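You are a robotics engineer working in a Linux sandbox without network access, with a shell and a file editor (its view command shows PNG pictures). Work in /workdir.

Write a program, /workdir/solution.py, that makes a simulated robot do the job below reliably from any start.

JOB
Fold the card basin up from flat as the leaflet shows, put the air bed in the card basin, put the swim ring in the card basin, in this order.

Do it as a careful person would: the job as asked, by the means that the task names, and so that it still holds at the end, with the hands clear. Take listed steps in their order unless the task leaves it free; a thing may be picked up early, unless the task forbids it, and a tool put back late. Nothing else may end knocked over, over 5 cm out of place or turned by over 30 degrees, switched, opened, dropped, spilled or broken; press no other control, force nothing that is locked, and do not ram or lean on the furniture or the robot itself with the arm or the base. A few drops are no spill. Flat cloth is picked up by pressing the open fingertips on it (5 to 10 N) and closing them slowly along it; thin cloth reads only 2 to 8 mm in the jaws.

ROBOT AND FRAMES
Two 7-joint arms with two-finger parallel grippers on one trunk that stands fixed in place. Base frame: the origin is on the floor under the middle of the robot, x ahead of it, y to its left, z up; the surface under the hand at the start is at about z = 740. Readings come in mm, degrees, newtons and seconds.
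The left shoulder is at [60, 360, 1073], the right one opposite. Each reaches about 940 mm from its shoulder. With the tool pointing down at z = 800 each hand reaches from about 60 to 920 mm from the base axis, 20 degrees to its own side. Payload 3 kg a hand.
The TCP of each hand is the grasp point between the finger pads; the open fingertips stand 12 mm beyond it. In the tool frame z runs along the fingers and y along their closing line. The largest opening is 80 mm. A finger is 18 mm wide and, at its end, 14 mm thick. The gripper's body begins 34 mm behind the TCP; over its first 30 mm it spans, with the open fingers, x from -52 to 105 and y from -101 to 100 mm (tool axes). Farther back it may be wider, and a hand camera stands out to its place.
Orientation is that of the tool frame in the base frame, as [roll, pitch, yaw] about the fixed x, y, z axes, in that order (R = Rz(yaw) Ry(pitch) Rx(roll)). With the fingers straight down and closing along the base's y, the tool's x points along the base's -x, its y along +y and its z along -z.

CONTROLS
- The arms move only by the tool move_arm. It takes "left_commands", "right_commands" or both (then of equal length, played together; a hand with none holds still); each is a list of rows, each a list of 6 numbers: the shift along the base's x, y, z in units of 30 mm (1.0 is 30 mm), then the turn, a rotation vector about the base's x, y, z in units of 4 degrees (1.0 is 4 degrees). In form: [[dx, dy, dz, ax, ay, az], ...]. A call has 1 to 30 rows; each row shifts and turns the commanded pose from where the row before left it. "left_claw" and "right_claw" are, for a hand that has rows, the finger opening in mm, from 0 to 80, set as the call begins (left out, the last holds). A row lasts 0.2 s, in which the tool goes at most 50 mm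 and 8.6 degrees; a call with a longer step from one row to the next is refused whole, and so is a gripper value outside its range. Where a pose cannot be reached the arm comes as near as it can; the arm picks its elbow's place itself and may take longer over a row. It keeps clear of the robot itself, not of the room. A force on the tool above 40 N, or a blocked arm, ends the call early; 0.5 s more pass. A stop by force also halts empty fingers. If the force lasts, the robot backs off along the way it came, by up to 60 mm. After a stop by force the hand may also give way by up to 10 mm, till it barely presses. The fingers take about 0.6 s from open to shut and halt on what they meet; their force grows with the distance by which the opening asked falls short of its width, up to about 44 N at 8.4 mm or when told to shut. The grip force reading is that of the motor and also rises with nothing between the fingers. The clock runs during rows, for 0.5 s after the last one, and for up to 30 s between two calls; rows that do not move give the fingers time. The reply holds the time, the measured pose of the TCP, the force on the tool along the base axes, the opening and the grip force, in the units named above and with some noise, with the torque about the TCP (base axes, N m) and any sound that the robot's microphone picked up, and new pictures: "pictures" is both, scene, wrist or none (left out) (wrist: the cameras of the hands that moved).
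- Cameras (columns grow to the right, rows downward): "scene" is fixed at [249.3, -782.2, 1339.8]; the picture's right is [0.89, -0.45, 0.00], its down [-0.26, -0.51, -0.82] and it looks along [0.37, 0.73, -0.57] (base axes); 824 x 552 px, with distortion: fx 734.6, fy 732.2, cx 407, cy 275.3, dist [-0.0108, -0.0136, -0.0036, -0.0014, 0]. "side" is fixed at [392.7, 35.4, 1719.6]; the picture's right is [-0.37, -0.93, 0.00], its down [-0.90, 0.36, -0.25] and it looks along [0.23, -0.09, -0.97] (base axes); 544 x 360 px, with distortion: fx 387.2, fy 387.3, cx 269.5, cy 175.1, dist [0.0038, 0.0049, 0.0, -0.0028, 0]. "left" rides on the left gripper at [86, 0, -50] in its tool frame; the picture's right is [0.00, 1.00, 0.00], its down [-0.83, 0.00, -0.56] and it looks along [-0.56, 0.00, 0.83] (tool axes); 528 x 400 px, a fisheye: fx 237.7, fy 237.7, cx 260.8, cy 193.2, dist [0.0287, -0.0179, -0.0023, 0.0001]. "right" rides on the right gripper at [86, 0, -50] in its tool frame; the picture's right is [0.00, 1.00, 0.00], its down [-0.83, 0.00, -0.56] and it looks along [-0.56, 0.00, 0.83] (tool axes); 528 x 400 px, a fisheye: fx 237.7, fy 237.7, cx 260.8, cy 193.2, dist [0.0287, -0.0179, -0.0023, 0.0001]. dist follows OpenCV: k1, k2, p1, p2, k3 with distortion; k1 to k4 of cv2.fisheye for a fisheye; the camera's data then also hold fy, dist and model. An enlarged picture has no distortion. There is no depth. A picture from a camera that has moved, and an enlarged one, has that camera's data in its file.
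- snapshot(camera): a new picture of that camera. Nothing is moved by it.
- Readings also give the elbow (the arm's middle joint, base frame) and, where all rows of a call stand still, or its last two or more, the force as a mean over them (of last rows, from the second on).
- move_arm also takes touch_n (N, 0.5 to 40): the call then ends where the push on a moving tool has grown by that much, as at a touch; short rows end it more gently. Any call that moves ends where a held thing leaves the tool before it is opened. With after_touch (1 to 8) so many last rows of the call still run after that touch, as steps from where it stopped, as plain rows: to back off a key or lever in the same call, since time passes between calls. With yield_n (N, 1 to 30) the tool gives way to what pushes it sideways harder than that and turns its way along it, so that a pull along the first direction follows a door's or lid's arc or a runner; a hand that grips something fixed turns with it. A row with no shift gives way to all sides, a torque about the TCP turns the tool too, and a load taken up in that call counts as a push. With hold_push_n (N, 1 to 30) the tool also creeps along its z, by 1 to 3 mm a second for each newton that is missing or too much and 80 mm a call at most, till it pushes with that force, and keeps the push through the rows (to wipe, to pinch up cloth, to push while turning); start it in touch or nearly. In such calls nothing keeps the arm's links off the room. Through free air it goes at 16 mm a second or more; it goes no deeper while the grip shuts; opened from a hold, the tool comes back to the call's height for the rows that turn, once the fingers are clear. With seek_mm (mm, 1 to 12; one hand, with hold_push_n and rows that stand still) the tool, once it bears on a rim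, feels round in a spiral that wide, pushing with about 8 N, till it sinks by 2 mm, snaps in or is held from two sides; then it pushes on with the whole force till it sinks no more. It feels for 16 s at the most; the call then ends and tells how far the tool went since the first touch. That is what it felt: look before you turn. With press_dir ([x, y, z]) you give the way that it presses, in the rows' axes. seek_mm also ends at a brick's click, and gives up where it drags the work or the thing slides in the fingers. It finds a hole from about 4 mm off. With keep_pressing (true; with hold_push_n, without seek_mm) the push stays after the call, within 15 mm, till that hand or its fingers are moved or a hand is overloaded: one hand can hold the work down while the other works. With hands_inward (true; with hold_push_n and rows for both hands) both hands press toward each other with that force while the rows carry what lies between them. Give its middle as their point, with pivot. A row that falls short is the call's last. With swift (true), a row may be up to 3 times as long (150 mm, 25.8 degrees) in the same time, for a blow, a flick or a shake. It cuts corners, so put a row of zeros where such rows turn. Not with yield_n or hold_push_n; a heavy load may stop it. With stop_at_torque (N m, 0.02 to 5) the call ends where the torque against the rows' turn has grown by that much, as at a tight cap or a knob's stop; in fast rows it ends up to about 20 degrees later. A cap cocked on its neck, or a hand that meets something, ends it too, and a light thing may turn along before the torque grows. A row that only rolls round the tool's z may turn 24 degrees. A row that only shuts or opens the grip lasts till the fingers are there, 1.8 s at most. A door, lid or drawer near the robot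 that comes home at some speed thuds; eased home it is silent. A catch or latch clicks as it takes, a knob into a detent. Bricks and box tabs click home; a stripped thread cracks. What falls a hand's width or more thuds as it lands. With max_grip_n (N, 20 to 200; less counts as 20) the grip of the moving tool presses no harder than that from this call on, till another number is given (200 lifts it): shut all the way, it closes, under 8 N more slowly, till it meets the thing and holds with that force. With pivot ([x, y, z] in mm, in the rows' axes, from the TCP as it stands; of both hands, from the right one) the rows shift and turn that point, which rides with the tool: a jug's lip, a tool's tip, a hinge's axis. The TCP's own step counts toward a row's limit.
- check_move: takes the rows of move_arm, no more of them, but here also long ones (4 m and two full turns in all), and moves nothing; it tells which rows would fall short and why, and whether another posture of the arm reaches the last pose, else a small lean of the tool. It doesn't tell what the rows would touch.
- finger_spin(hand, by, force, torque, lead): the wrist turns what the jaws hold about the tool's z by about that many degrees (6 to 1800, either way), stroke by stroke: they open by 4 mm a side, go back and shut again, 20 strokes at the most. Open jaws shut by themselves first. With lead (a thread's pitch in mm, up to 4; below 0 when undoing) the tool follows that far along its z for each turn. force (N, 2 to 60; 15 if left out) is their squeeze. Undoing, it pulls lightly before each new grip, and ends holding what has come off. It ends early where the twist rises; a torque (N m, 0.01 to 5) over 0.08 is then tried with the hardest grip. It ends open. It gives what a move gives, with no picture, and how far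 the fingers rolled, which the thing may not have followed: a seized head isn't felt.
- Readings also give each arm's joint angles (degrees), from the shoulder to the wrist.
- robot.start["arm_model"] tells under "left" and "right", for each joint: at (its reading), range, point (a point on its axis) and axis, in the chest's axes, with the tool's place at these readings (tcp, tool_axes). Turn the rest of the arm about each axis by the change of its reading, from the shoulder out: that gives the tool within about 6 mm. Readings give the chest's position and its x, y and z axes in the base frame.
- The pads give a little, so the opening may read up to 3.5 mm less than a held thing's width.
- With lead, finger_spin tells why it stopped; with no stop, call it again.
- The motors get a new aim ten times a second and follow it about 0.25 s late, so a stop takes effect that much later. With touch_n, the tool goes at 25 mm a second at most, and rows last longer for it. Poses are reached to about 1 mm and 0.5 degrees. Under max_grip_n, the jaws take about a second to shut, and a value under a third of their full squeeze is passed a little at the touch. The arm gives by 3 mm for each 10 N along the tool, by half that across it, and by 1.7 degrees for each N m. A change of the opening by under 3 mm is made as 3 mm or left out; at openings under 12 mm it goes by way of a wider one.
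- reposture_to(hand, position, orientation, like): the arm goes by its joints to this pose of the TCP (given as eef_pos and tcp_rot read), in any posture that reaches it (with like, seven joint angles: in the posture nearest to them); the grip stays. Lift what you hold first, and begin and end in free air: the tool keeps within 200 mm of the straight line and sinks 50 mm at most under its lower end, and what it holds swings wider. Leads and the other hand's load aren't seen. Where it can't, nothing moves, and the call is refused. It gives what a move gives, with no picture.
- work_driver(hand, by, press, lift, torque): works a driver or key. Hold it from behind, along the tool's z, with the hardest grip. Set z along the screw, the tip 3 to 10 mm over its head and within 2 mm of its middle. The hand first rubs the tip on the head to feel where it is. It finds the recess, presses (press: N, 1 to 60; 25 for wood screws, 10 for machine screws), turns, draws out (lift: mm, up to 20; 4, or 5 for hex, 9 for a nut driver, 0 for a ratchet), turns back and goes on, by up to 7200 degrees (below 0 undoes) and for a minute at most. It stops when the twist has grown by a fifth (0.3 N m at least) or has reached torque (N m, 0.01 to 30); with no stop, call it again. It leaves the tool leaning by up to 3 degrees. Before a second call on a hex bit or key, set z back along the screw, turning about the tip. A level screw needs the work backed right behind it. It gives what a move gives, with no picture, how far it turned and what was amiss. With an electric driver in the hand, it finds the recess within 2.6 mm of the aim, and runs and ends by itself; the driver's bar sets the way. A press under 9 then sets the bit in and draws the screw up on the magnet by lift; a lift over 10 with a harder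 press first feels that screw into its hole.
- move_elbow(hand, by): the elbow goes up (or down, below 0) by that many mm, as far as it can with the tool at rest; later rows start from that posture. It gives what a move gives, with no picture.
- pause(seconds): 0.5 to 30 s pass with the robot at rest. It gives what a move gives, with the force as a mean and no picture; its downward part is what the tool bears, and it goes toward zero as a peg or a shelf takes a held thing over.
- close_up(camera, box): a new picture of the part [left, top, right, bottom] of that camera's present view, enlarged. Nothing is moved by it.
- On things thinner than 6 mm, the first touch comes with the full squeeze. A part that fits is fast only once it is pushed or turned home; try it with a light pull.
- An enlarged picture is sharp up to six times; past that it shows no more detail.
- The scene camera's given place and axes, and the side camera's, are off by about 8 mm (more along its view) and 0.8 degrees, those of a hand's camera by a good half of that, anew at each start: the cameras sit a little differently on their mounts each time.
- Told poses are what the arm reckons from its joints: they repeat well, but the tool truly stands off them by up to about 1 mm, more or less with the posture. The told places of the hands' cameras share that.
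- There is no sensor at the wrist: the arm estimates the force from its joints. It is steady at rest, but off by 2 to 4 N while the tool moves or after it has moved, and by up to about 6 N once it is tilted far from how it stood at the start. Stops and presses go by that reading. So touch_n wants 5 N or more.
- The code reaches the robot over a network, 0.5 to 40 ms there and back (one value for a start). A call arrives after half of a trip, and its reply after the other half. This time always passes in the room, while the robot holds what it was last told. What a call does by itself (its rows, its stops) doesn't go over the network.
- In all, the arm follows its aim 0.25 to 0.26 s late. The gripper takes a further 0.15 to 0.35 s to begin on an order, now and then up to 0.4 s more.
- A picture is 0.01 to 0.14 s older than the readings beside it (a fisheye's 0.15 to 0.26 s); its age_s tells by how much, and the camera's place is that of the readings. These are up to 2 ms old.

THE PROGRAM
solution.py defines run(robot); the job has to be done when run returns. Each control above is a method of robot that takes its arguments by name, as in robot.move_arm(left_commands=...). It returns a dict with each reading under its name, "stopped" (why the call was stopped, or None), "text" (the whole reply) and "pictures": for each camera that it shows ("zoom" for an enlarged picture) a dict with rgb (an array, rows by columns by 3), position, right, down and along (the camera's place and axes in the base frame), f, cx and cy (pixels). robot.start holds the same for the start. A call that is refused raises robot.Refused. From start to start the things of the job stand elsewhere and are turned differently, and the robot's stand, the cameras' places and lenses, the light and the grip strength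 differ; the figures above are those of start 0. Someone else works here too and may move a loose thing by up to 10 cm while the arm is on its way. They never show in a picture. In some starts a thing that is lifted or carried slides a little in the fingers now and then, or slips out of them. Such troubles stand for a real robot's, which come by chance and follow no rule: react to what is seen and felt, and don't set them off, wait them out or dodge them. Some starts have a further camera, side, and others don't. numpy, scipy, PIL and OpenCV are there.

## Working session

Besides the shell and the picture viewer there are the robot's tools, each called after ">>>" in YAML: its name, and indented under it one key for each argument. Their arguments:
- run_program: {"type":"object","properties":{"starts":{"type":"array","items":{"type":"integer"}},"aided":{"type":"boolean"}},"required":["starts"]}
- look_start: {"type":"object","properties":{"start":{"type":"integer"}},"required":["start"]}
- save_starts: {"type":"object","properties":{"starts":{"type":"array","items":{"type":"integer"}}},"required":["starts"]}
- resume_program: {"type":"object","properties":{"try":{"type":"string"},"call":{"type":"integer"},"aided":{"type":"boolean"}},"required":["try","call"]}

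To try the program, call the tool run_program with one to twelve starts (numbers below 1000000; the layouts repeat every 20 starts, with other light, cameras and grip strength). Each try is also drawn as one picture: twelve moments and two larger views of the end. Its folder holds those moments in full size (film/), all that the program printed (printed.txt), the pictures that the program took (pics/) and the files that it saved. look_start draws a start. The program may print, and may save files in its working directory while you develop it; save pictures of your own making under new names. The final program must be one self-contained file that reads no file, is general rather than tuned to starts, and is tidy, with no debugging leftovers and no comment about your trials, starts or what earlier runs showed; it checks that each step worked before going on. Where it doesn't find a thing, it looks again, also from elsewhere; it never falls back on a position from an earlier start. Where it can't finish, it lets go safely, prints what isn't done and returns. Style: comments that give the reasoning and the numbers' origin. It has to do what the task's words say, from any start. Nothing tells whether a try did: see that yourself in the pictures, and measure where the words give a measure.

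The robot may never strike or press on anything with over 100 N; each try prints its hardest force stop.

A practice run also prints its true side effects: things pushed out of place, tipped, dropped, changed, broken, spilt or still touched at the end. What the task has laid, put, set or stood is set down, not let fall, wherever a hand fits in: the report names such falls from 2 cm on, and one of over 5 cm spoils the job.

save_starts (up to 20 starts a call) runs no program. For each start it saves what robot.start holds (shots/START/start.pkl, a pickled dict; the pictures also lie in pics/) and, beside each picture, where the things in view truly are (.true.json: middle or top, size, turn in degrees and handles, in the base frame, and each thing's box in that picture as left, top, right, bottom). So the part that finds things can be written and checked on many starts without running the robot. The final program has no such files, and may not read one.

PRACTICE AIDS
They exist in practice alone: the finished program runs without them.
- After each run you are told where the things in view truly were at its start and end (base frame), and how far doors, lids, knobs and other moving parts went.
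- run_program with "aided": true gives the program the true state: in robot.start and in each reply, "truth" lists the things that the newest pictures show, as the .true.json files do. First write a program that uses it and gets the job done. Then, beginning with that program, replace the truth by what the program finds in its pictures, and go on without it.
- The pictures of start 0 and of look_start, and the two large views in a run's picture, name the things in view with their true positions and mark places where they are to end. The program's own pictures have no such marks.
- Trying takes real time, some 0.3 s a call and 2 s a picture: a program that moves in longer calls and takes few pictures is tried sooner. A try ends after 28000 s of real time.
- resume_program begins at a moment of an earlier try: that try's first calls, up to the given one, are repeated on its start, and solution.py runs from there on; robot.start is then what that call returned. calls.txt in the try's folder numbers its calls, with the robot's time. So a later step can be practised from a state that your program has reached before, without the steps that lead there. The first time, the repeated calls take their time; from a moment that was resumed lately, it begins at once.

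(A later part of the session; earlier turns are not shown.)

```bash
cd /workdir && sed -n 1,350p src/5_job.py
```

```text
# ---------------------------------------------------------------- the job

# Joint angles (alike for both arms) from the arm's model, with the elbow swung out by
# 35, 50 and 70 degrees. They keep the wrist off its stops when the tool leans.
ELBOW_HIGH = (-73, 35, 88, 144, -51, 47, -36)
ELBOW_OUT = (-73, 50, 89, 143, -63, 59, -28)
ELBOW_WIDE = (-73, 69, 92, 141, -76, 75, 67)
ELBOW_UP = (0, 0, 0, 130, 0, 55, 0)

CLEAR = TABLE + 130     # a TCP this high passes over a flap that stands straight up
LIFTED, UPRIGHT = 40, 76    # least angles of a wall that can be gripped, and that is folded


class Unfinished(Exception):
    """A step has failed for good."""


class Job:
    def __init__(self, robot):
        self.robot, self.arms = robot, Arms(robot)
        self.mounts = {hand: np.zeros(6) for hand in HANDS}
        self.card = self.expected = self.edge = None
        self.posture, self.held, self.alarmed = ELBOW_HIGH, None, False
        self.creased, self.locked = [], set()   # creases that may stand at any angle; ends that are shut
        self.bed, self.ring = Toy('air bed', 40, 82), Toy('swim ring', 54, 54)

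    # ------------------------------------------------------------ looking

    def views(self, hands=HANDS):
        """New pictures, after a rest that outlasts a picture's age."""
        self.arms.call('pause', seconds=0.5)
        return [View(hand, self.robot.snapshot(camera=hand)['pictures'][hand], self.mounts) for hand in hands]

    def stand_by(self, height=160):
        """Both hands open above the card's ends, where each camera looks in at it."""
        x, y = np.clip(self.card['x'] - 20, 450, 600), self.card['y']
        self.arms.move({hand: [self.arms.raised(hand, CLEAR)] for hand in HANDS}, step=30)
        self.arms.move({hand: [(np.array([x, y + 200 * END[hand], TABLE + height]), across(hand))]
                        for hand in HANDS}, dict.fromkeys(HANDS, 80), step=35, turn=8)
        for hand in HANDS:
            self.arms.take_posture(hand, self.posture)

    def views_from_front(self, x, y, height):
        """Both cameras looking away from the robot, from either side of y."""
        self.arms.move({hand: [self.arms.raised(hand, CLEAR),
                               (np.array([x, y + 140 * END[hand], TABLE + height]), down(0))]
                        for hand in HANDS}, dict.fromkeys(HANDS, 80), step=35, turn=8)
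        return self.views()

    def survey(self):
        """Find the blank, the table's edge and the toys, and how the cameras truly sit.

        The blank's known outline, seen from two headings of each hand, fixes both its
        own place and each camera's shift and turn on its mount.
        """
        first = [View(hand, self.robot.start['pictures'][hand], self.mounts) for hand in HANDS]
        self.card = find_blank(first)
        for height in (190, 250, 310):
            x, y = (self.card['x'] - 70, self.card['y']) if self.card else (480, 0)
            views = self.views_from_front(np.clip(x, 450, 560), y, height)
            self.card = find_blank(views)
            if self.card:
                self.stand_by()
                views += self.views()
                self.card = fine_fit(views, self.card, PLACE, self.mounts)
                self.edge = find_edge(views)
                if self.edge and all(fits([view], self.card) for view in views):
                    for toy in (self.bed, self.ring):
                        toy.find(views) or toy.find(first)
                    return
        raise Unfinished("the blank or the table's edge was not found")

    def look(self, *guesses):
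        """Measure the card anew, starting from these guesses at its shape, the likeliest first."""
        def best(cards):
            # A later guess has to win by 60 pixels, more than noise in the colours makes.
            return max(enumerate(cards), key=lambda item: sum(view.agreement(item[1]) for view in views)
                       - 60 * bool(item[0]))[1]

        def fitted(card):
            return fine_fit(views, rough_fit(views, card, free), free)

        for height in (160, 240, 320):
            # At first only the creases that were worked on are free, which keeps the fit firm.
            free = PLACE + [key for key in (self.creased if height == 160 else CREASES) if not self.is_locked(key)]
            self.stand_by(height)
            views = self.views()
            card = fitted(best([rough_fit(views, rough_fit(views, guess, PLACE), free) for guess in guesses]))
            if not fits(views, card):
                # It has been moved or has slipped: try every heading.
                card = fitted(best([rough_fit(views, guess.changed({'yaw': guess['yaw'] + turn}), PLACE)
                                    for guess in guesses for turn in range(0, 360, 30)]))
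            if self.creased and abs(wrapped(card['yaw'], 180)) > 30:
                # A wall that faces the cameras has the same outline at two angles.
                views += self.views_from_front(np.clip(card['x'] - 70, 450, 560), card['y'], height + 30)
                card = fitted(card)
            if fits(views, card):
                self.card = card.changed({'yaw': wrapped(card['yaw'])})
                for toy in (self.bed, self.ring):
                    toy.find(views)
                return
        raise Unfinished('the card is not seen in any shape that it should have')

    def is_locked(self, crease):
        if crease in WALLS:
            return len(self.locked) == 2
        return crease[2 if crease in EARS else 1] in self.locked

    def expect(self, angles):
        """Note the angles that a step should leave these creases at."""
        self.expected = self.expected.changed(angles)
        self.creased += [crease for crease in angles if crease not in self.creased]

    def check_unmoved(self, hand):
        """A last look before a hand goes down, since others work at this table too."""
        # 3 per cent is a shift of about 10 mm. Right after an alarm the card has just been
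        # measured anew, and only a gross misfit counts.
        self.alarmed = self.views([hand])[0].astray(self.card) > (0.07 if self.alarmed else 0.03)
        if self.alarmed:
            raise Snag('the card has been moved')

    # ------------------------------------------------------------ doing a step and checking it

    def achieve(self, what, done, act, tries=5):
        """Act and look until the pictures show that it is done."""
        for _ in range(tries):
            if done():
                return
            self.expected = self.card
            try:
                act()
                self.look(self.expected, self.card)
            except Snag as snag:
                print(f'{what}: {snag}')
                self.recover()
        if not done():
            raise Unfinished(f'could not {what}')

    def recover(self):
        """Free the hands, and see how far the step has got."""
        for _ in range(3):
            try:
                self.let_go_of_all()
                self.look(self.card, self.expected)
                return
            except Snag as snag:
                print(f'free the hands: {snag}')
        raise Unfinished('the hands do not come free')

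    def let_go(self, *hands):
        """Open just enough to leave a wall, and draw out along the fingers."""
        self.arms.move({hand: [(*self.arms.aim[hand], 3), self.arms.drawn_back(hand, 45)] for hand in hands},
                       {hand: max(30, self.arms.width(hand)) for hand in hands})

    def let_go_of_all(self):
        for hand in HANDS:
            try:
                if self.held == hand:
                    self.set_down(hand, self.arms.aim[hand][0][:2], self.arms.aim[hand][1], TABLE, 80)
                elif self.arms.aim[hand][0][2] < CLEAR:
                    self.let_go(hand)
            except Snag:
                continue

    # ------------------------------------------------------------ toys

    def hover_over(self, toy):
        """Bring a hand over the toy, and follow it until it is seen right under the fingers."""
        for _ in range(6):
            if toy.place is None:
                self.search_for(toy)
            hand = 'left' if toy.place[1] > self.card['y'] else 'right'
            place, rotation = toy.place, self.grasp_heading(toy, hand)
            self.arms.move({hand: [self.arms.raised(hand, CLEAR), (place + (CLEAR - TABLE) * Z, rotation)],
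                            OTHER[hand]: self.out_of_the_way(OTHER[hand], place)},
                           {hand: 80}, step=35, turn=8)
            if not toy.find(self.views([hand])):
                toy.place = None
            elif np.linalg.norm(toy.place - place) < 12:
                return hand
        raise Snag(f'the {toy.name} does not stay in sight')

    def out_of_the_way(self, hand, place):
        """A way for the idle hand that leaves 330 mm for the other one: two hands' reach and more."""
        position, rotation = self.arms.raised(hand, CLEAR)
        position[1] = END[hand] * max(END[hand] * position[1], END[hand] * place[1] + 330)
        return [(position, rotation)]

    def search_for(self, toy):
        for x, y in ((480, 0), (480, -250), (480, 250), (420, -120), (420, 120)):
            if toy.find(self.views_from_front(x, y, 250)):
                return
        raise Unfinished(f'the {toy.name} was not found')

    def grasp_heading(self, toy, hand):
        """The bed is taken across its width, the ring along the basin's wall if it lies near one."""
        yaw = toy.yaw
        if toy is self.ring:
            u, v = self.card.local(toy.place)
            by_end = abs(v) - HALF_V > abs(u) - HALF_U
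            yaw = self.card['yaw'] + 90 * by_end if gap_to(self.card, toy.place, HALF_U, HALF_V) < 80 else 0
        middle = -50 * END[hand]
        return down(middle + wrapped(yaw - middle, 180))

    def pick_up(self, toy, lift):
        hand = self.hover_over(toy)
        rotation = self.grasp_heading(toy, hand)
        # Tips 5 mm over the table: below the toy's middle, yet the palm will clear the basin's walls.
        grasp = toy.place + (5 + TIP) * Z
        self.arms.move({hand: [(grasp + 60 * Z, rotation), (grasp + 20 * Z, rotation)]},
                       {hand: min(80, toy.width + 26)})
        self.arms.move({hand: [(grasp, rotation, 4)]}, touch_n=8)
        if self.arms.reading['stopped']:
            raise Snag(f'a finger came down on something beside the {toy.name}')
        self.arms.grip(hand, 0, max_grip_n=20)      # the gentlest grip there is
        if not 0.3 * toy.width < self.arms.width(hand) < toy.width + 8:
            self.arms.grip(hand, 80, 3)
            raise Snag(f'the {toy.name} is not in the jaws')
        self.held = hand
        self.carry(hand, [(grasp + lift * Z, rotation)])
        return hand

    def carry(self, hand, way):
        width = self.arms.width(hand)
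        try:
            self.arms.move({hand: way}, carrying=True, step=15, turn=5)
        finally:
            if self.arms.width(hand) < width - 10 or 'held thing left' in self.arms.reading['text']:
                self.held = None
        if not self.held:
            raise Snag('the toy has slipped out of the fingers')

    def set_down(self, hand, spot, rotation, floor, opening):
        """Lower the toy till it stands; by touch, since it may have slid in the fingers."""
        self.arms.move({hand: [(np.array([*spot, floor + 4.5 + TIP]), rotation)]}, step=5, touch_n=6)
        self.held = None
        self.arms.grip(hand, opening, 4)
        self.arms.move({hand: [self.arms.raised(hand, CLEAR)]})

    def make_room(self, cards):
        """Set aside a toy that lies where the card, in these places, or the fingers round it will be."""
        def in_the_way(point, toy, places, margin):
            # The blank reaches 115 by 200 mm from its middle; a finger at an ear 140 across.
            return any(gap_to(card, point, 140, 200) < toy.length / 2 + margin for card in places)

        for toy in (self.bed, self.ring):
            for _ in range(4):
                if toy.place is None or not in_the_way(toy.place, toy, cards, 5):
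                    break
                # The strip along the table's front, straight out on the toy's own side, is free.
                spot = np.array([max(self.edge + 130, 450), self.card['y'], TABLE])
                outward = np.sign(toy.place[1] - self.card['y'])
                while in_the_way(spot, toy, cards + self.half_circle() + [self.at_work()], 30):
                    spot += 10 * outward * Y
                try:
                    hand = self.pick_up(toy, lift=15)
                    position, rotation = self.arms.aim[hand]
                    self.carry(hand, [(np.array([*spot[:2], position[2]]), rotation)])
                    self.set_down(hand, spot[:2], rotation, TABLE, 80)
                except Snag as snag:
                    print(f'set the {toy.name} aside: {snag}')
                    self.let_go_of_all()
                if not toy.find(self.views()):
                    self.search_for(toy)
                self.look(self.card)

    def in_basin(self, toy):
        """Whether the toy was last seen on the floor, by a toy's half width from the walls."""
        return toy.place is not None and gap_to(self.card, toy.place, HALF_U - 18, HALF_V - 22) == 0

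    def berth(self, toy):
        """The v for a toy: the bed's leaves room for a finger, the ring gets the wider gap beside it."""
        if toy is self.bed:
            return -35.0
        v = self.card.local(self.bed.place)[1]
        side = -np.sign(v)
        extent = np.abs(ray(self.bed.yaw - self.card['yaw'])) @ (self.bed.width, self.bed.length) / 2
        return side * min((side * v + extent + INSIDE_V) / 2, INSIDE_V - toy.width / 2 - 5)

    def put_in(self, toy):
        if toy.place is None:
            self.search_for(toy)
            return
        berth = self.berth(toy)
        hand = self.pick_up(toy, lift=70)   # clears the 49 mm walls even if the toy droops
        for _ in range(3):
            # The bed lies across the basin and is held along it; the ring is held across it.
            rotation = down(self.card['yaw']) if toy is self.bed else across(hand, self.card['yaw'])
            spot = self.card.point(0, berth, self.arms.aim[hand][0][2] - TABLE)
            self.arms.move({OTHER[hand]: self.out_of_the_way(OTHER[hand], spot)}, step=35)
            self.carry(hand, [(spot, rotation)])
            views = self.views()
            if max(view.astray(self.card) for view in views) <= 0.03:
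                break
            self.card = fine_fit(views, rough_fit(views, self.card, PLACE), PLACE)
        self.carry(hand, [(spot - 45 * Z, rotation)])
        self.set_down(hand, spot[:2], rotation, TABLE + 2, toy.width + 14)
        toy.place = None
        toy.find(self.views([hand]))

    # ------------------------------------------------------------ placing the card

    def at_edge(self):
        """Where the near wall overhangs the table by 36 mm, or by less if the arm would be cramped."""
        return self.card.changed({'x': max(366.0, self.edge + WALL - 36 + HALF_U), 'y': 50.0, 'yaw': 0.0})

    def overhangs(self):
        """Whether a finger gets under the near wall (it needs 14 mm) while the floor is still borne."""
        overhang = self.edge - self.card.point(-HALF_U - WALL, -55)[0]
        return 22 <= overhang <= 50 and self.lies(self.at_edge(), 20, 25, 4)

    def at_work(self):
        """Where the floor is well on the table, and not too near the robot for the elbows."""
        return self.card.changed({'x': max(410.0, self.edge + 20 + HALF_U), 'y': 20.0, 'yaw': 0.0})

    def half_circle(self):
        return [self.at_edge().changed({'yaw': yaw}) for yaw in range(0, 180, 10)]

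    def lies(self, goal, x, y, yaw):
        return all(abs(self.card[key] - goal[key]) <= limit for key, limit in zip(PLACE, (x, y, yaw)))

    def press(self, tips, force):
        """Set fingertips on the card and press with about this force (the arm gives 3 mm for 10 N).

        The last millimetres go at 3 mm/s: a faster touch on the hard table is a blow.
        """
        def at(hand, height):
            return tips[hand][0] + (TIP + height) * Z, tips[hand][1]

        self.arms.move({hand: [at(hand, 90)] for hand in tips}, step=25, turn=8)
        self.check_unmoved('left')
        self.arms.move({hand: [at(hand, 6)] for hand in tips}, step=25)
        self.arms.move({hand: [(*at(hand, 2), 2), (*at(hand, -0.3 * force), 4 + force // 2)] for hand in tips})

    def ease_off(self, *hands):
        """Take the press off slowly, so that the fingertips don't skid as they leave the card."""
        self.arms.move({hand: [self.arms.drawn_back(hand, 12)] for hand in hands}, step=2)

    def drag(self):
        """Press both hands on the card and draw it toward the edge, turning it by 35 degrees at most.

        The hands stand on a line that stays near y, which suits both arms and keeps
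        them off the leaflet behind the blank.
        """
        self.make_room(between(self.card, self.at_edge(), 8) + self.half_circle())
        card, goal = self.card, self.at_edge()
        if abs(card['yaw']) > 35:
            goal = part_way(card, goal, 0.5)
        else:
            goal = part_way(card, goal, 1.05)   # the card lags a little behind the fingers
```

```bash
cd /workdir && sed -n 351,700p src/5_job.py
```

```text
        line = -(card['yaw'] + goal['yaw']) / 2
        # The card slides most smoothly when pressed well out on its flaps, 135 mm from the middle.
        # On a slanted line the fingers (32 by 9 mm round the TCP) must still be on the long walls.
        cosine, sine = np.abs(ray(line))
        radius = min(135, (HALF_U + WALL - 3 - 32 * cosine) / max(sine, 0.1) - 9)

        def tips(place, height):
            heading = place['yaw'] + line
            return {hand: (place.point(height=height) + radius * END[hand] * ray(heading + 90, X, Y),
                           across(hand, heading)) for hand in HANDS}

        self.arms.move({hand: [pose] for hand, pose in tips(card, 140).items()}, dict.fromkeys(HANDS, 36),
                       step=30, turn=8)
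        self.press(tips(card, 2), 14)
        self.expected = goal
        # Any sudden slip under a pressing finger is felt as a blow. So each call of 30 rows
        # sets off at 0.5 mm a row, and goes no faster than 3 mm a row (15 mm/s).
        distance = max(np.linalg.norm(tips(goal, 0)[hand][0] - tips(card, 0)[hand][0]) for hand in HANDS)
        travel = np.cumsum(np.minimum(3, 0.5 + np.arange(300) % 30 / 4))
        places = [part_way(card, goal, gone / distance) for gone in travel[travel < distance]] + [goal]
        height = self.arms.aim['left'][0][2] - TABLE
        self.arms.move({hand: [(*tips(place, height)[hand], 1) for place in places] for hand in HANDS})
        self.ease_off(*HANDS)

    def take_wall(self, hand, side, angle, v, radius=34.0, heading=None):
        """Grip a raised long wall at v and bring it to this angle."""
        wall, now = LongWall(self.card, side, v, heading or hand), min(self.card['wall', side], 90)
        position, rotation = wall.grip(now, 75)
        self.arms.move({hand: [(np.array([*position[:2], CLEAR]), rotation)]}, {hand: 30}, step=25, turn=8)
        self.check_unmoved(hand)
        self.arms.move({hand: [(position, rotation), wall.grip(now, radius)]}, step=25)
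        self.shut_on_wall(hand)
        self.arms.move({hand: [(*wall.grip(angle, radius), 3)]})
        return wall

    def shut_on_wall(self, hand):
        self.arms.grip(hand, 0, max_grip_n=200)
        if not 0.8 < self.arms.width(hand) < 4:
            raise Snag('the long wall is not in the jaws')

    # ------------------------------------------------------------ long walls

    def scoop(self):
        """Lift the overhanging near wall with the right hand and crease it; ends gripping it.

        Closed jaws can't come level at the table's edge, so the hand leans 60 degrees
        and lifts the wall on one pad, which follows the edge so that it never slides up.
        """
        card, opening = self.card, 80
        wall = LongWall(card, -1, -55, 'right')
        self.expect({crease: card[crease] for crease in WALLS})

        def lifting(angle):
            return wall.pad(wall.outside(angle), np.interp(angle, [40, 68], [60, 68]), opening,
                            np.interp(angle, [0, 15, 30, 60], [22, 20.3, 19.5, 18.5]))

        touching, rotation = lifting(0)
        under = touching - 5 * Z
        wide = under - 1.5 * wall.face(60)
        above = wide + 34 * wall.along(60)
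        self.arms.move({'right': [(above + 90 * Z, rotation), (above + 10 * Z, rotation)]},
                       {'right': opening, 'left': 76}, step=25, turn=8)
        self.press({'left': (card.point(0, 55, 2), across('left', card['yaw']))}, 22)
        self.arms.move({'right': [(above, rotation), (wide, rotation, 4), (under, rotation, 1), (touching, rotation, 2)]
                        + [(*lifting(angle), 1) for angle in np.linspace(0, 68, 27)[1:]]})
        # Close in steps, moving in as the jaws narrow, so that the pad keeps its place on the wall.
        # They shut only once the hand is at rest, or they would jerk the card under the other one.
        position, rotation = wall.grip(68, 39.5)
        for opening in (60, 40, 24, 12):
            self.arms.move({'right': [(position + (opening / 2 - 1) * wall.face(68), rotation, 2)]},
                           {'right': opening}, max_grip_n=200)
        self.arms.move({'right': [(position, rotation, 2)]})
        self.shut_on_wall('right')
        self.expect({('wall', -1): 58.0})
        self.ease_off('left')
        self.park('left')
        # The crease springs back by about half: 122 degrees, all the hand can lean, leave 60.
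        self.arms.move({'right': [(*wall.grip(angle, 39.5), 1) for angle in [*range(74, 123, 6), *range(114, 77, -6)]]})

    def park(self, hand):
        """Wait wide of the circle that the other hand sweeps when it turns the card."""
        self.arms.move({hand: [self.arms.raised(hand, TABLE + 75),
                               (np.array([450, 520 * END[hand], 1000.0]), across(hand))]}, step=30)

    def swing_round(self, hand):
        """With the raised wall in this hand, turn the card clockwise till that wall is the far one."""
        start = self.expected.changed({'yaw': wrapped(self.card['yaw'] + 90) - 90})
        goal = self.at_edge().changed({'yaw': -180.0})

        def holding(card, lift, angle):
            return LongWall(card, -1, -55, 'right', lift).grip(angle, 39.5)

        # Lifted on the held side, the flaps pass over the table's edge when they come back in.
        # The hand stays nearly upright: leaning with the wall it would not reach round.
        way = [holding(start, 0, 76), (*holding(start, 30, 78), 5)]
        way += [(*holding(card, 30, 78), 1) for card in between(start, goal, 2 + int(abs(start['yaw'] + 180) / 6))]
        way += [(*holding(goal, 8, 76), 3), (*holding(goal, 1, 74), 3)]
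        self.expected = part_way(start, goal, 1)
        self.arms.move({hand: way}, carrying=True)
        self.let_go(hand)

    def turn_first_wall_away(self):
        hand = 'right'
        if max(self.card[wall] for wall in WALLS) < LIFTED:
            self.bring_to_edge()
            self.scoop()
        else:
            # The wall is up, but the card was lost on its way round: take it from the side it faces.
            if self.card['wall', 1] > self.card['wall', -1]:
                self.card = self.expected = self.card.half_turned()
            if not -45 < self.card['yaw'] < 90:
                hand = 'left'
            self.park(OTHER[hand])
            self.arms.take_posture(hand, ELBOW_UP)
            self.take_wall(hand, -1, 76, -55, 39.5, heading='right')
        self.swing_round(hand)

    def first_wall_is_far(self):
        if abs(self.card['yaw']) > 90:
            self.card = self.card.half_turned()
        return self.card['wall', 1] >= LIFTED and abs(self.card['yaw']) < 30

    def bring_to_edge(self):
        self.make_room(self.half_circle())
        self.achieve("draw the blank to the table's edge", self.overhangs, self.drag, tries=10)
        self.expected = self.card

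    def lift_second_wall(self):
        self.bring_to_edge()
        self.scoop()
        self.slide_to_work(39.5)

    def slide_to_work(self, radius=None):
        """Slide the card by its near wall; without the grip's `radius`, take that wall first."""
        if radius is None:
            radius = 34.0
            self.take_wall('right', -1, max(78, min(self.card['wall', -1], 88)), -55)
        angle, goal = max(78, min(self.card['wall', -1], 88)), self.at_work()
        self.expected = self.expected.changed({key: goal[key] for key in PLACE})
        self.arms.move({'right': [LongWall(goal, -1, -55, 'right', lift=1).grip(angle, radius)]}, step=8, turn=3)
        self.let_go('right')

    def settle(self):
        """See that the card is where the hands can work on it, with no toy in the way."""
        self.make_room(between(self.card, self.at_work(), 4))
        self.achieve('slide the card into place', lambda: self.lies(self.at_work(), 12, 25, 6), self.slide_to_work)
        self.expected = self.card

    def stand_wall(self, side):
        """Sweep a wall in to 150 degrees, the crease's limit, so that it springs back to upright.

        The other hand holds the card by the opposite wall.
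        """
        self.settle()
        hand = 'left' if side > 0 else 'right'
        self.take_wall(OTHER[hand], -side, 84 if self.card['wall', -side] >= UPRIGHT else 78, -62 * END[hand])
        wall, opening = LongWall(self.card, side, 58 * END[hand], hand), 30

        def pushing(angle):
            return wall.pad(wall.outside(angle, 38), 90, opening, 0)

        position, rotation = wall.pad(wall.outside(min(55, self.card['wall', side] - 6)), 90, opening, 9, gap=2)
        self.arms.move({hand: [(position + 40 * Z, rotation), (position, rotation)]}, {hand: opening})
        self.expect({('wall', side): 85.0})
        self.arms.move({hand: [(*pushing(90), 6)] + [(*pushing(angle), 1) for angle in np.linspace(90, 150, 15)[1:]]})
        self.arms.call('pause', seconds=10)     # a crease that is held takes more set
        self.arms.move({hand: [(*pushing(angle), 1) for angle in np.linspace(150, 90, 8)[1:]]
                        + [(*wall.grip(85, 45), 3), wall.grip(85, 80)]})
        self.let_go(OTHER[hand])

    # ------------------------------------------------------------ ears and end walls

    def fold_ear(self, side, end):
        """Push an ear in with a finger's back while the other hand holds its wall."""
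        self.settle()
        card, hand, opening = self.card, 'left' if end > 0 else 'right', 30
        # With the wall at 80 degrees the ear's tip rides clear of the floor.
        wall = self.take_wall(OTHER[hand], side, 80, -62 * end)

        def pushing(angle):
            return ear_pose(card, side, end, 80, angle, opening)

        def above(position, rotation):
            return np.array([*position[:2], TABLE + 75]), down(lean_and_yaw(hand, rotation)[1])

        position, rotation = pushing(0)
        beside = position + 12 * side * card.u, rotation
        self.arms.move({hand: [above(*beside), beside]}, {hand: opening}, turn=8)
        self.expect({('ear', side, end): 86.0, ('wall', side): 86.0})
        # Going on 45 mm along the floor folds it far past square; it springs back to nearly square.
        position, rotation = pushing(90)
        clear = position + 15 * end * card.v, rotation
        self.arms.move({hand: [(*pushing(0), 3)] + [(*pushing(angle), 1) for angle in np.arange(7.5, 91, 7.5)]
                        + [(position - 45 * end * card.v, rotation, 8)]})
        self.arms.call('pause', seconds=8)
        self.arms.move({hand: [(*clear, 8), above(*clear)]})
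        # A wall stays where it is let go, and only an upright one keeps its ears under the wall top.
        self.arms.move({OTHER[hand]: [(*wall.grip(89), 3)]})
        self.let_go(OTHER[hand])

    def come_to_end(self, end):
        """Bring one hand over this end, closing along v, while the other takes the near wall."""
        self.settle()
        hand = 'left' if end > 0 else 'right'
        self.arms.move({hand: [(np.array([480, 220 * end, TABLE + 160]), down(0))]}, step=35, turn=8)
        self.arms.take_posture(hand, ELBOW_WIDE)
        return hand, self.take_wall(OTHER[hand], -1, 84, -74 * end)

    def end_is_up(self, end):
        outer, top, inner = (self.card[crease] for crease in FLAPS[end])
        return outer >= 30 and top + inner >= 28

    def raise_end(self, end):
        """Lift an end flap on one pad, stand its outer wall against the ears and crease it over them."""
        hand, wall = self.come_to_end(end)
        card, holder, flap = self.card, OTHER[hand], EndFlap(self.card, end, opening=36)
        pivot = card.point(0, -end * HALF_V)

        def tilted(tilt, angle=84):
            (position, rotation), turn = wall.grip(angle), turned(card.u, end * tilt)
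            return pivot + turn @ (position - pivot), turn @ rotation

        def under_tip(tilt, outer, inner, lean, depth=16, gap=1, rows=3):
            return flap.outer_pad(flap.tip(tilt, outer, inner) - depth * ray(90 - lean) + gap * ray(-lean), lean, rows)

        # Tilting the card by 10 degrees lifts the flap's tip 50 mm: room for a finger under it.
        self.arms.move({holder: [(*tilted(tilt), 1) for tilt in np.linspace(0, 10, 7)[1:]]})
        self.arms.move({hand: [under_tip(10, 0, 0, 35, -40, 5)[:2], under_tip(10, 0, 0, 35, 16, 5),
                               under_tip(10, 0, 0, 35, rows=2)]}, {hand: flap.opening}, turn=8)
        # The pad keeps the tip up while the card is laid down again; all three creases give a little.
        stages = [(7, 7, 13, 35), (4, 15, 30, 33), (0, 30, 48, 28)]
        self.arms.move({holder: [(*tilted(stage[0]), 3) for stage in stages] + [(*tilted(0, 88), 4)],
                        hand: [under_tip(*stage) for stage in stages] + [under_tip(0, 45, 62, 25, rows=4)]})
        self.expect(dict(zip(FLAPS[end], (50.0, 50.0, 0.0))))
        # The outer wall stops at the ears, and the pad creases the inner wall over it to level.
        self.arms.move({hand: [flap.outer_pad((28, 76), 20, 4), flap.outer_pad((8, 82), 15),
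                               flap.outer_pad(flap.over(100, 34), 15)]
                        + [flap.outer_pad(flap.over(angle, 34), lean, 2)
                           for angle, lean in ((115, 15), (130, 15), (145, 15), (160, 15), (170, 10), (178, 10))]})
        self.arms.call('pause', seconds=5)
        self.arms.move({hand: [flap.outer_pad(point, 15) for point in ((-30, 70), (0, 90), (30, 110))]})
        self.let_go(holder)

    def close_end(self, end):
        """Roll an end wall till its two tabs are heard to click; no picture shows them."""
        clicks = self.arms.clicks

        def is_shut():
            if self.arms.clicks >= clicks + 2:
                self.locked.add(end)
            return end in self.locked

        self.achieve('close an end wall', is_shut, lambda: self.roll_end(end, is_shut))

    def roll_end(self, end, is_shut):
        """Roll the inner wall over the ears with one finger, while the other backs the outer wall."""
        self.achieve('raise an end wall', lambda: self.end_is_up(end), lambda: self.raise_end(end))
        hand, wall = self.come_to_end(end)
        card, flap = self.card, EndFlap(self.card, end, opening=40)
        outer, top, inner = (card[crease] for crease in FLAPS[end])
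        behind = flap.over(outer + top + inner, 26, outer) + (12, 0)
        self.arms.move({OTHER[hand]: [(*wall.grip(88), 2)],
                        hand: [flap.inner_back((behind[0] + 12, 110), 15)[:2], flap.inner_back(behind, 15, 4)]},
                       {hand: flap.opening}, turn=8)
        # Leaning outward, the outer finger gets behind its wall before the inner wall is level;
        # past level the push on the inner wall would throw the outer one back.
        self.arms.move({hand: [flap.inner_back(flap.over(120, 28, 65), 15, 6), flap.inner_back(flap.over(145, 30), 15, 6)]
                        + [flap.inner_back(flap.over(angle, 37), 15) for angle in (155, 165)]
                        + [flap.inner_pad(point, lean) for point, lean in
                           (((-27, 49), 15), ((-27, 40), 10), ((-25, 30), 5), ((-23.5, 20), 0), ((-22.5, 10), 0))]})
        for opening in (28, 16):
            self.arms.grip(hand, opening, max_grip_n=200)
        self.expect(dict.fromkeys(FLAPS[end] + WALLS + [('ear', -1, end), ('ear', 1, end)], 89.5))
        self.seat_tabs(hand, flap, is_shut)
        self.let_go(*HANDS)

    def seat_tabs(self, hand, flap, is_shut):
        """Hold the double wall loosely at its own 7 mm, and press on its top with the palm.

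        Wider, the tabs stand on the floor beside their slots; squeezed, the pads keep
        them from dropping in. Each of the two clicks as it goes home.
        """
        def pressing(depth):
            # The finished wall's top is 49 mm high, and its middle 2.5 mm inside the crease.
            return flap.pose((-2.5, 2 + OUTER - PALM - TIP - depth), 0, 0)

        for opening in (7.0, 6.6, 7.4, 6.2):
            self.arms.grip(hand, opening, 4)
            self.arms.grip(OTHER[hand], 30, 3)      # lets the card centre itself in the jaws
            self.arms.move({hand: [(*pressing(-4), 2), (*pressing(4.5), 9), (*pressing(4.5), 2), (*pressing(-7), 4)]})
            if is_shut():
                return
            self.arms.grip(hand, 14, 3)
        raise Snag('the tabs have not clicked home')

    # ------------------------------------------------------------ the whole job

    def fold_basin(self):
        """The leaflet's order: long walls, ears, end walls."""
        self.survey()
        self.achieve('lift the first long wall', self.first_wall_is_far, self.turn_first_wall_away)
        self.achieve('lift the second long wall', lambda: self.card['wall', -1] >= LIFTED, self.lift_second_wall)
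        self.posture = ELBOW_OUT
        self.look(self.card)
        for side in (1, -1):
            self.achieve('stand a long wall up', lambda: self.card['wall', side] >= UPRIGHT,
                         lambda: self.stand_wall(side))
        for end in (1, -1):
            for side in (-1, 1):
                self.achieve('fold an ear in', lambda: self.card['ear', side, end] >= 55,
                             lambda: self.fold_ear(side, end))
        for end in (1, -1):
            self.achieve('raise an end wall', lambda: self.end_is_up(end), lambda: self.raise_end(end))
        for end in (1, -1):
            self.close_end(end)

    def fill_basin(self, toy):
        self.achieve(f'put the {toy.name} in', lambda: self.in_basin(toy), lambda: self.put_in(toy))


def run(robot):
    job = Job(robot)
    to_do = [('fold the card basin', job.fold_basin),
             ('put the air bed in it', lambda: job.fill_basin(job.bed)),
             ('put the swim ring in it', lambda: job.fill_basin(job.ring))]
    try:
        while to_do:
            to_do[0][1]()
            to_do.pop(0)
        print('Done: the basin is folded, with the air bed and the swim ring in it.')
    except (Snag, Unfinished) as trouble:
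        job.let_go_of_all()
        print(f'Stopped: {trouble}. Not done:', ', '.join(what for what, _ in to_do))
```

```bash
cd /workdir && cat dev/wrap.py; cat trb; cat lg; ls runs | tail -5
```

```text
"""dev only: logs calls and estimates against truth"""
import sys,pickle,builtins,traceback,time
import numpy as np, kin
import main as M
A=np.array
_log=open('log.txt','w')
def log(*a): builtins.print(*a,file=_log); _log.flush()
M.print=lambda *a: (log('!!',*a),builtins.print(*a))
def I(v): return '('+','.join(f'{x:.0f}'.replace('-0','0') for x in v)+')'
SKIP={'call','move','grip','take_posture','go','views','<listcomp>','<lambda>','achieve','run'}
class Proxy:
    def __init__(s,r): s.r=r; s.start=r.start; s.Refused=r.Refused; s.truth={}; s.n=0; s.note(r.start); s.last=r.start
    def note(s,r):
        for t in r.get('truth') or []:
            if 'top' not in t: s.truth[t['name']]=dict(t,t=r.get('t'))
    def __getattr__(s,name):
        def go(**k):
            who=[f'{f.name}:{f.lineno}' for f in traceback.extract_stack() if f.filename.endswith('main.py') and f.name not in SKIP]
            s.n+=1
            try: r=getattr(s.r,name)(**k)
            except s.Refused as e: log(f'#{s.n}',who[-1:],name,'REFUSED',str(e)[:150]); raise
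            s.note(r); s.last=r
            if name in('move_arm','reposture_to','pause'):
                extra=[l for l in r['text'].split('\n') if not l.startswith(('left_','right_','t:','chest','left joints','right joints','stops so far'))]
                hs=[h for h in M.HANDS if r[h+'_eef_pos'][2]<860 or any(any(abs(x)>1e-6 for x in row) for row in k.get(h+'_commands',[])) or k.get('hand')==h]
                if name!='pause' or extra: log(f"#{s.n} [{r['t']:.0f}] {who[-1] if who else ''}",*[f"{h[0]}:{I(r[h+'_eef_pos'])} F{I(r[h+'_contact_force'])} w{r[h+'_gripper_width']:.1f} s{kin.swivel(h,r[h+'_joint angles']):.0f}{I(r[h+'_joint angles'][3:7])}" for h in hs],('>> '+'|'.join(extra)[:200]) if extra else '')
            return r
        return go
def true_card(p,ref):
    T=p.truth
    if 'card basin' not in T: return None
    t=T['card basin']; yaw=t['yaw']-90; yaw=ref['yaw']+M.wrapped(yaw-ref['yaw'],180)
    c=M.Card(x=t['centre'][0],y=t['centre'][1],yaw=yaw)
    flip=1 if abs(M.wrapped(t['yaw']+90-yaw))<90 else -1
    for n,q in T.items():
        if 'now' not in q or not n.startswith('card basin') or q['t']!=t['t']: continue
        e=flip*(1 if 'left' in n else -1); sd=flip*(1 if 'back' in n else -1)
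        k=('ear',sd,e) if 'ear' in n else ('flap',e,0) if 'outer' in n else ('flap',e,1) if 'top' in n else ('flap',e,2) if 'inner' in n else ('wall',sd)
        c[k]=q['now']
    return c
def show(c):
    g=lambda ks:' '.join(f"{c[k]:.0f}".replace('-0','0') if k in c else '?' for k in ks)
    return f"({c['x']:.1f},{c['y']:.1f},{c['yaw']:.1f}) W {g(M.WALLS)} E {g(M.EARS)} R {g(M.FLAPS[-1])} L {g(M.FLAPS[1])}"
def report(j,what):
    p=j.robot; t=true_card(p,j.card); o=''
    for toy in(j.bed,j.ring):
        q=p.truth.get(toy.name)
        if toy.place is not None: o+=f" {toy.name[-4:]}{I(toy.place[:2])}"+(f"e{I(toy.place[:2]-A(q['centre'][:2]))}" if q else '')
    log(f'== #{p.n} {what} est',show(j.card),o)
    if t: log('        true',show(t))
    pickle.dump(dict(card=dict(j.card),edge=j.edge,mounts=j.mounts,locked=j.locked,creased=j.creased,posture=j.posture,toys=[(y.place,y.yaw) for y in(j.bed,j.ring)],true=t and dict(t)),open(f'state_{p.n:03d}.pkl','wb'))
def hook(name):
    f=getattr(M.Job,name)
    def g(j,*a,**k):
        t0=time.process_time(); r=f(j,*a,**k); report(j,name)
        if name=='survey': log('   edge',j.edge,{h:np.round(m,2).tolist() for h,m in j.mounts.items()})
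        return r
    setattr(M.Job,name,g)
hook('survey'); hook('look')
_mis=M.View.astray
def misfit(v,c):
    r=_mis(v,c)
    if sys._getframe(1).f_code.co_name in ('check_unmoved','<genexpr>'): log('#   unmoved',v.hand,round(float(r),3))
    return r
M.View.astray=misfit
def restore(robot,path):
    d=pickle.load(open(path,'rb')); j=M.Job(Proxy(robot)); j.card=j.expected=M.Card(d['card']); j.edge=d['edge']; j.mounts.update(d['mounts']); j.locked=d['locked']; j.creased=d.get('creased',list(M.CREASES)); j.posture=d['posture']
    for y,(p,a) in zip((j.bed,j.ring),d['toys']): y.place,y.yaw=p,a
    return j
def run(robot):
    try: M.run(Proxy(robot))
    except Exception: log(traceback.format_exc()); raise

def trace(j,fn,minlen=5):
    """play long ways of `fn` waypoint by waypoint and log the truth"""
    mv=j.arms.move
    def move(ways,jaws=None,**o):
        if sys._getframe(1).f_code.co_name==fn and len(ways)==1 and len(*ways.values())>=minlen:
            (h,w),=ways.items()
            for p in w:
                mv({h:[p]},jaws,**o); j.robot.snapshot(camera=h); log('   trace',I(j.arms.reading[h+'_contact_force']),show(true_card(j.robot,j.card)))
        else: mv(ways,jaws,**o)
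    j.arms.move=move
#!/bin/bash
# troubles only
./lg $1 bad | grep -E "^###|^!!|>>|Error" | grep -v -E "held thing left|changed by as much|heard|^!! Done" | sed 's/(the readings.*//' | cut -c1-${2:-220}
grep -h "unmoved" runs/$1*/log.txt | awk '{print $4}' | sort -n | tail -6 | tr '\n' ' '
#!/bin/bash
# lg RUNDIR-glob [all]: estimates, troubles and big forces
for d in runs/$1*/; do echo "### $d"; python3 - $d/log.txt "$2" <<'P'
import sys,re
for l in open(sys.argv[1]):
    l=l.rstrip(); F=[abs(int(x)) for m in re.findall(r'F\(([^)]*)\)',l) for x in m.split(',')]
    if sys.argv[2]=='all' or '>>' in l or l.startswith('!!') or (F and max(F)>22) or 'REFUSED' in l or (not l.startswith('#') and sys.argv[2]!='bad') or 'Error' in l:
        l=re.sub(r' E 0 0 0 0 R 0 0 0 L 0 0 0','',l); l=l.replace('; the commanded pose is now the measured one','')
        print(l[:230])
P
done
077_start8
077_start9
078_start113
078_start114
078_start115
```

```bash
cd /workdir && ./mk dev && cat solution.py
```

```text
import sys; sys.path.insert(0,'/workdir/dev')
from wrap import run
```

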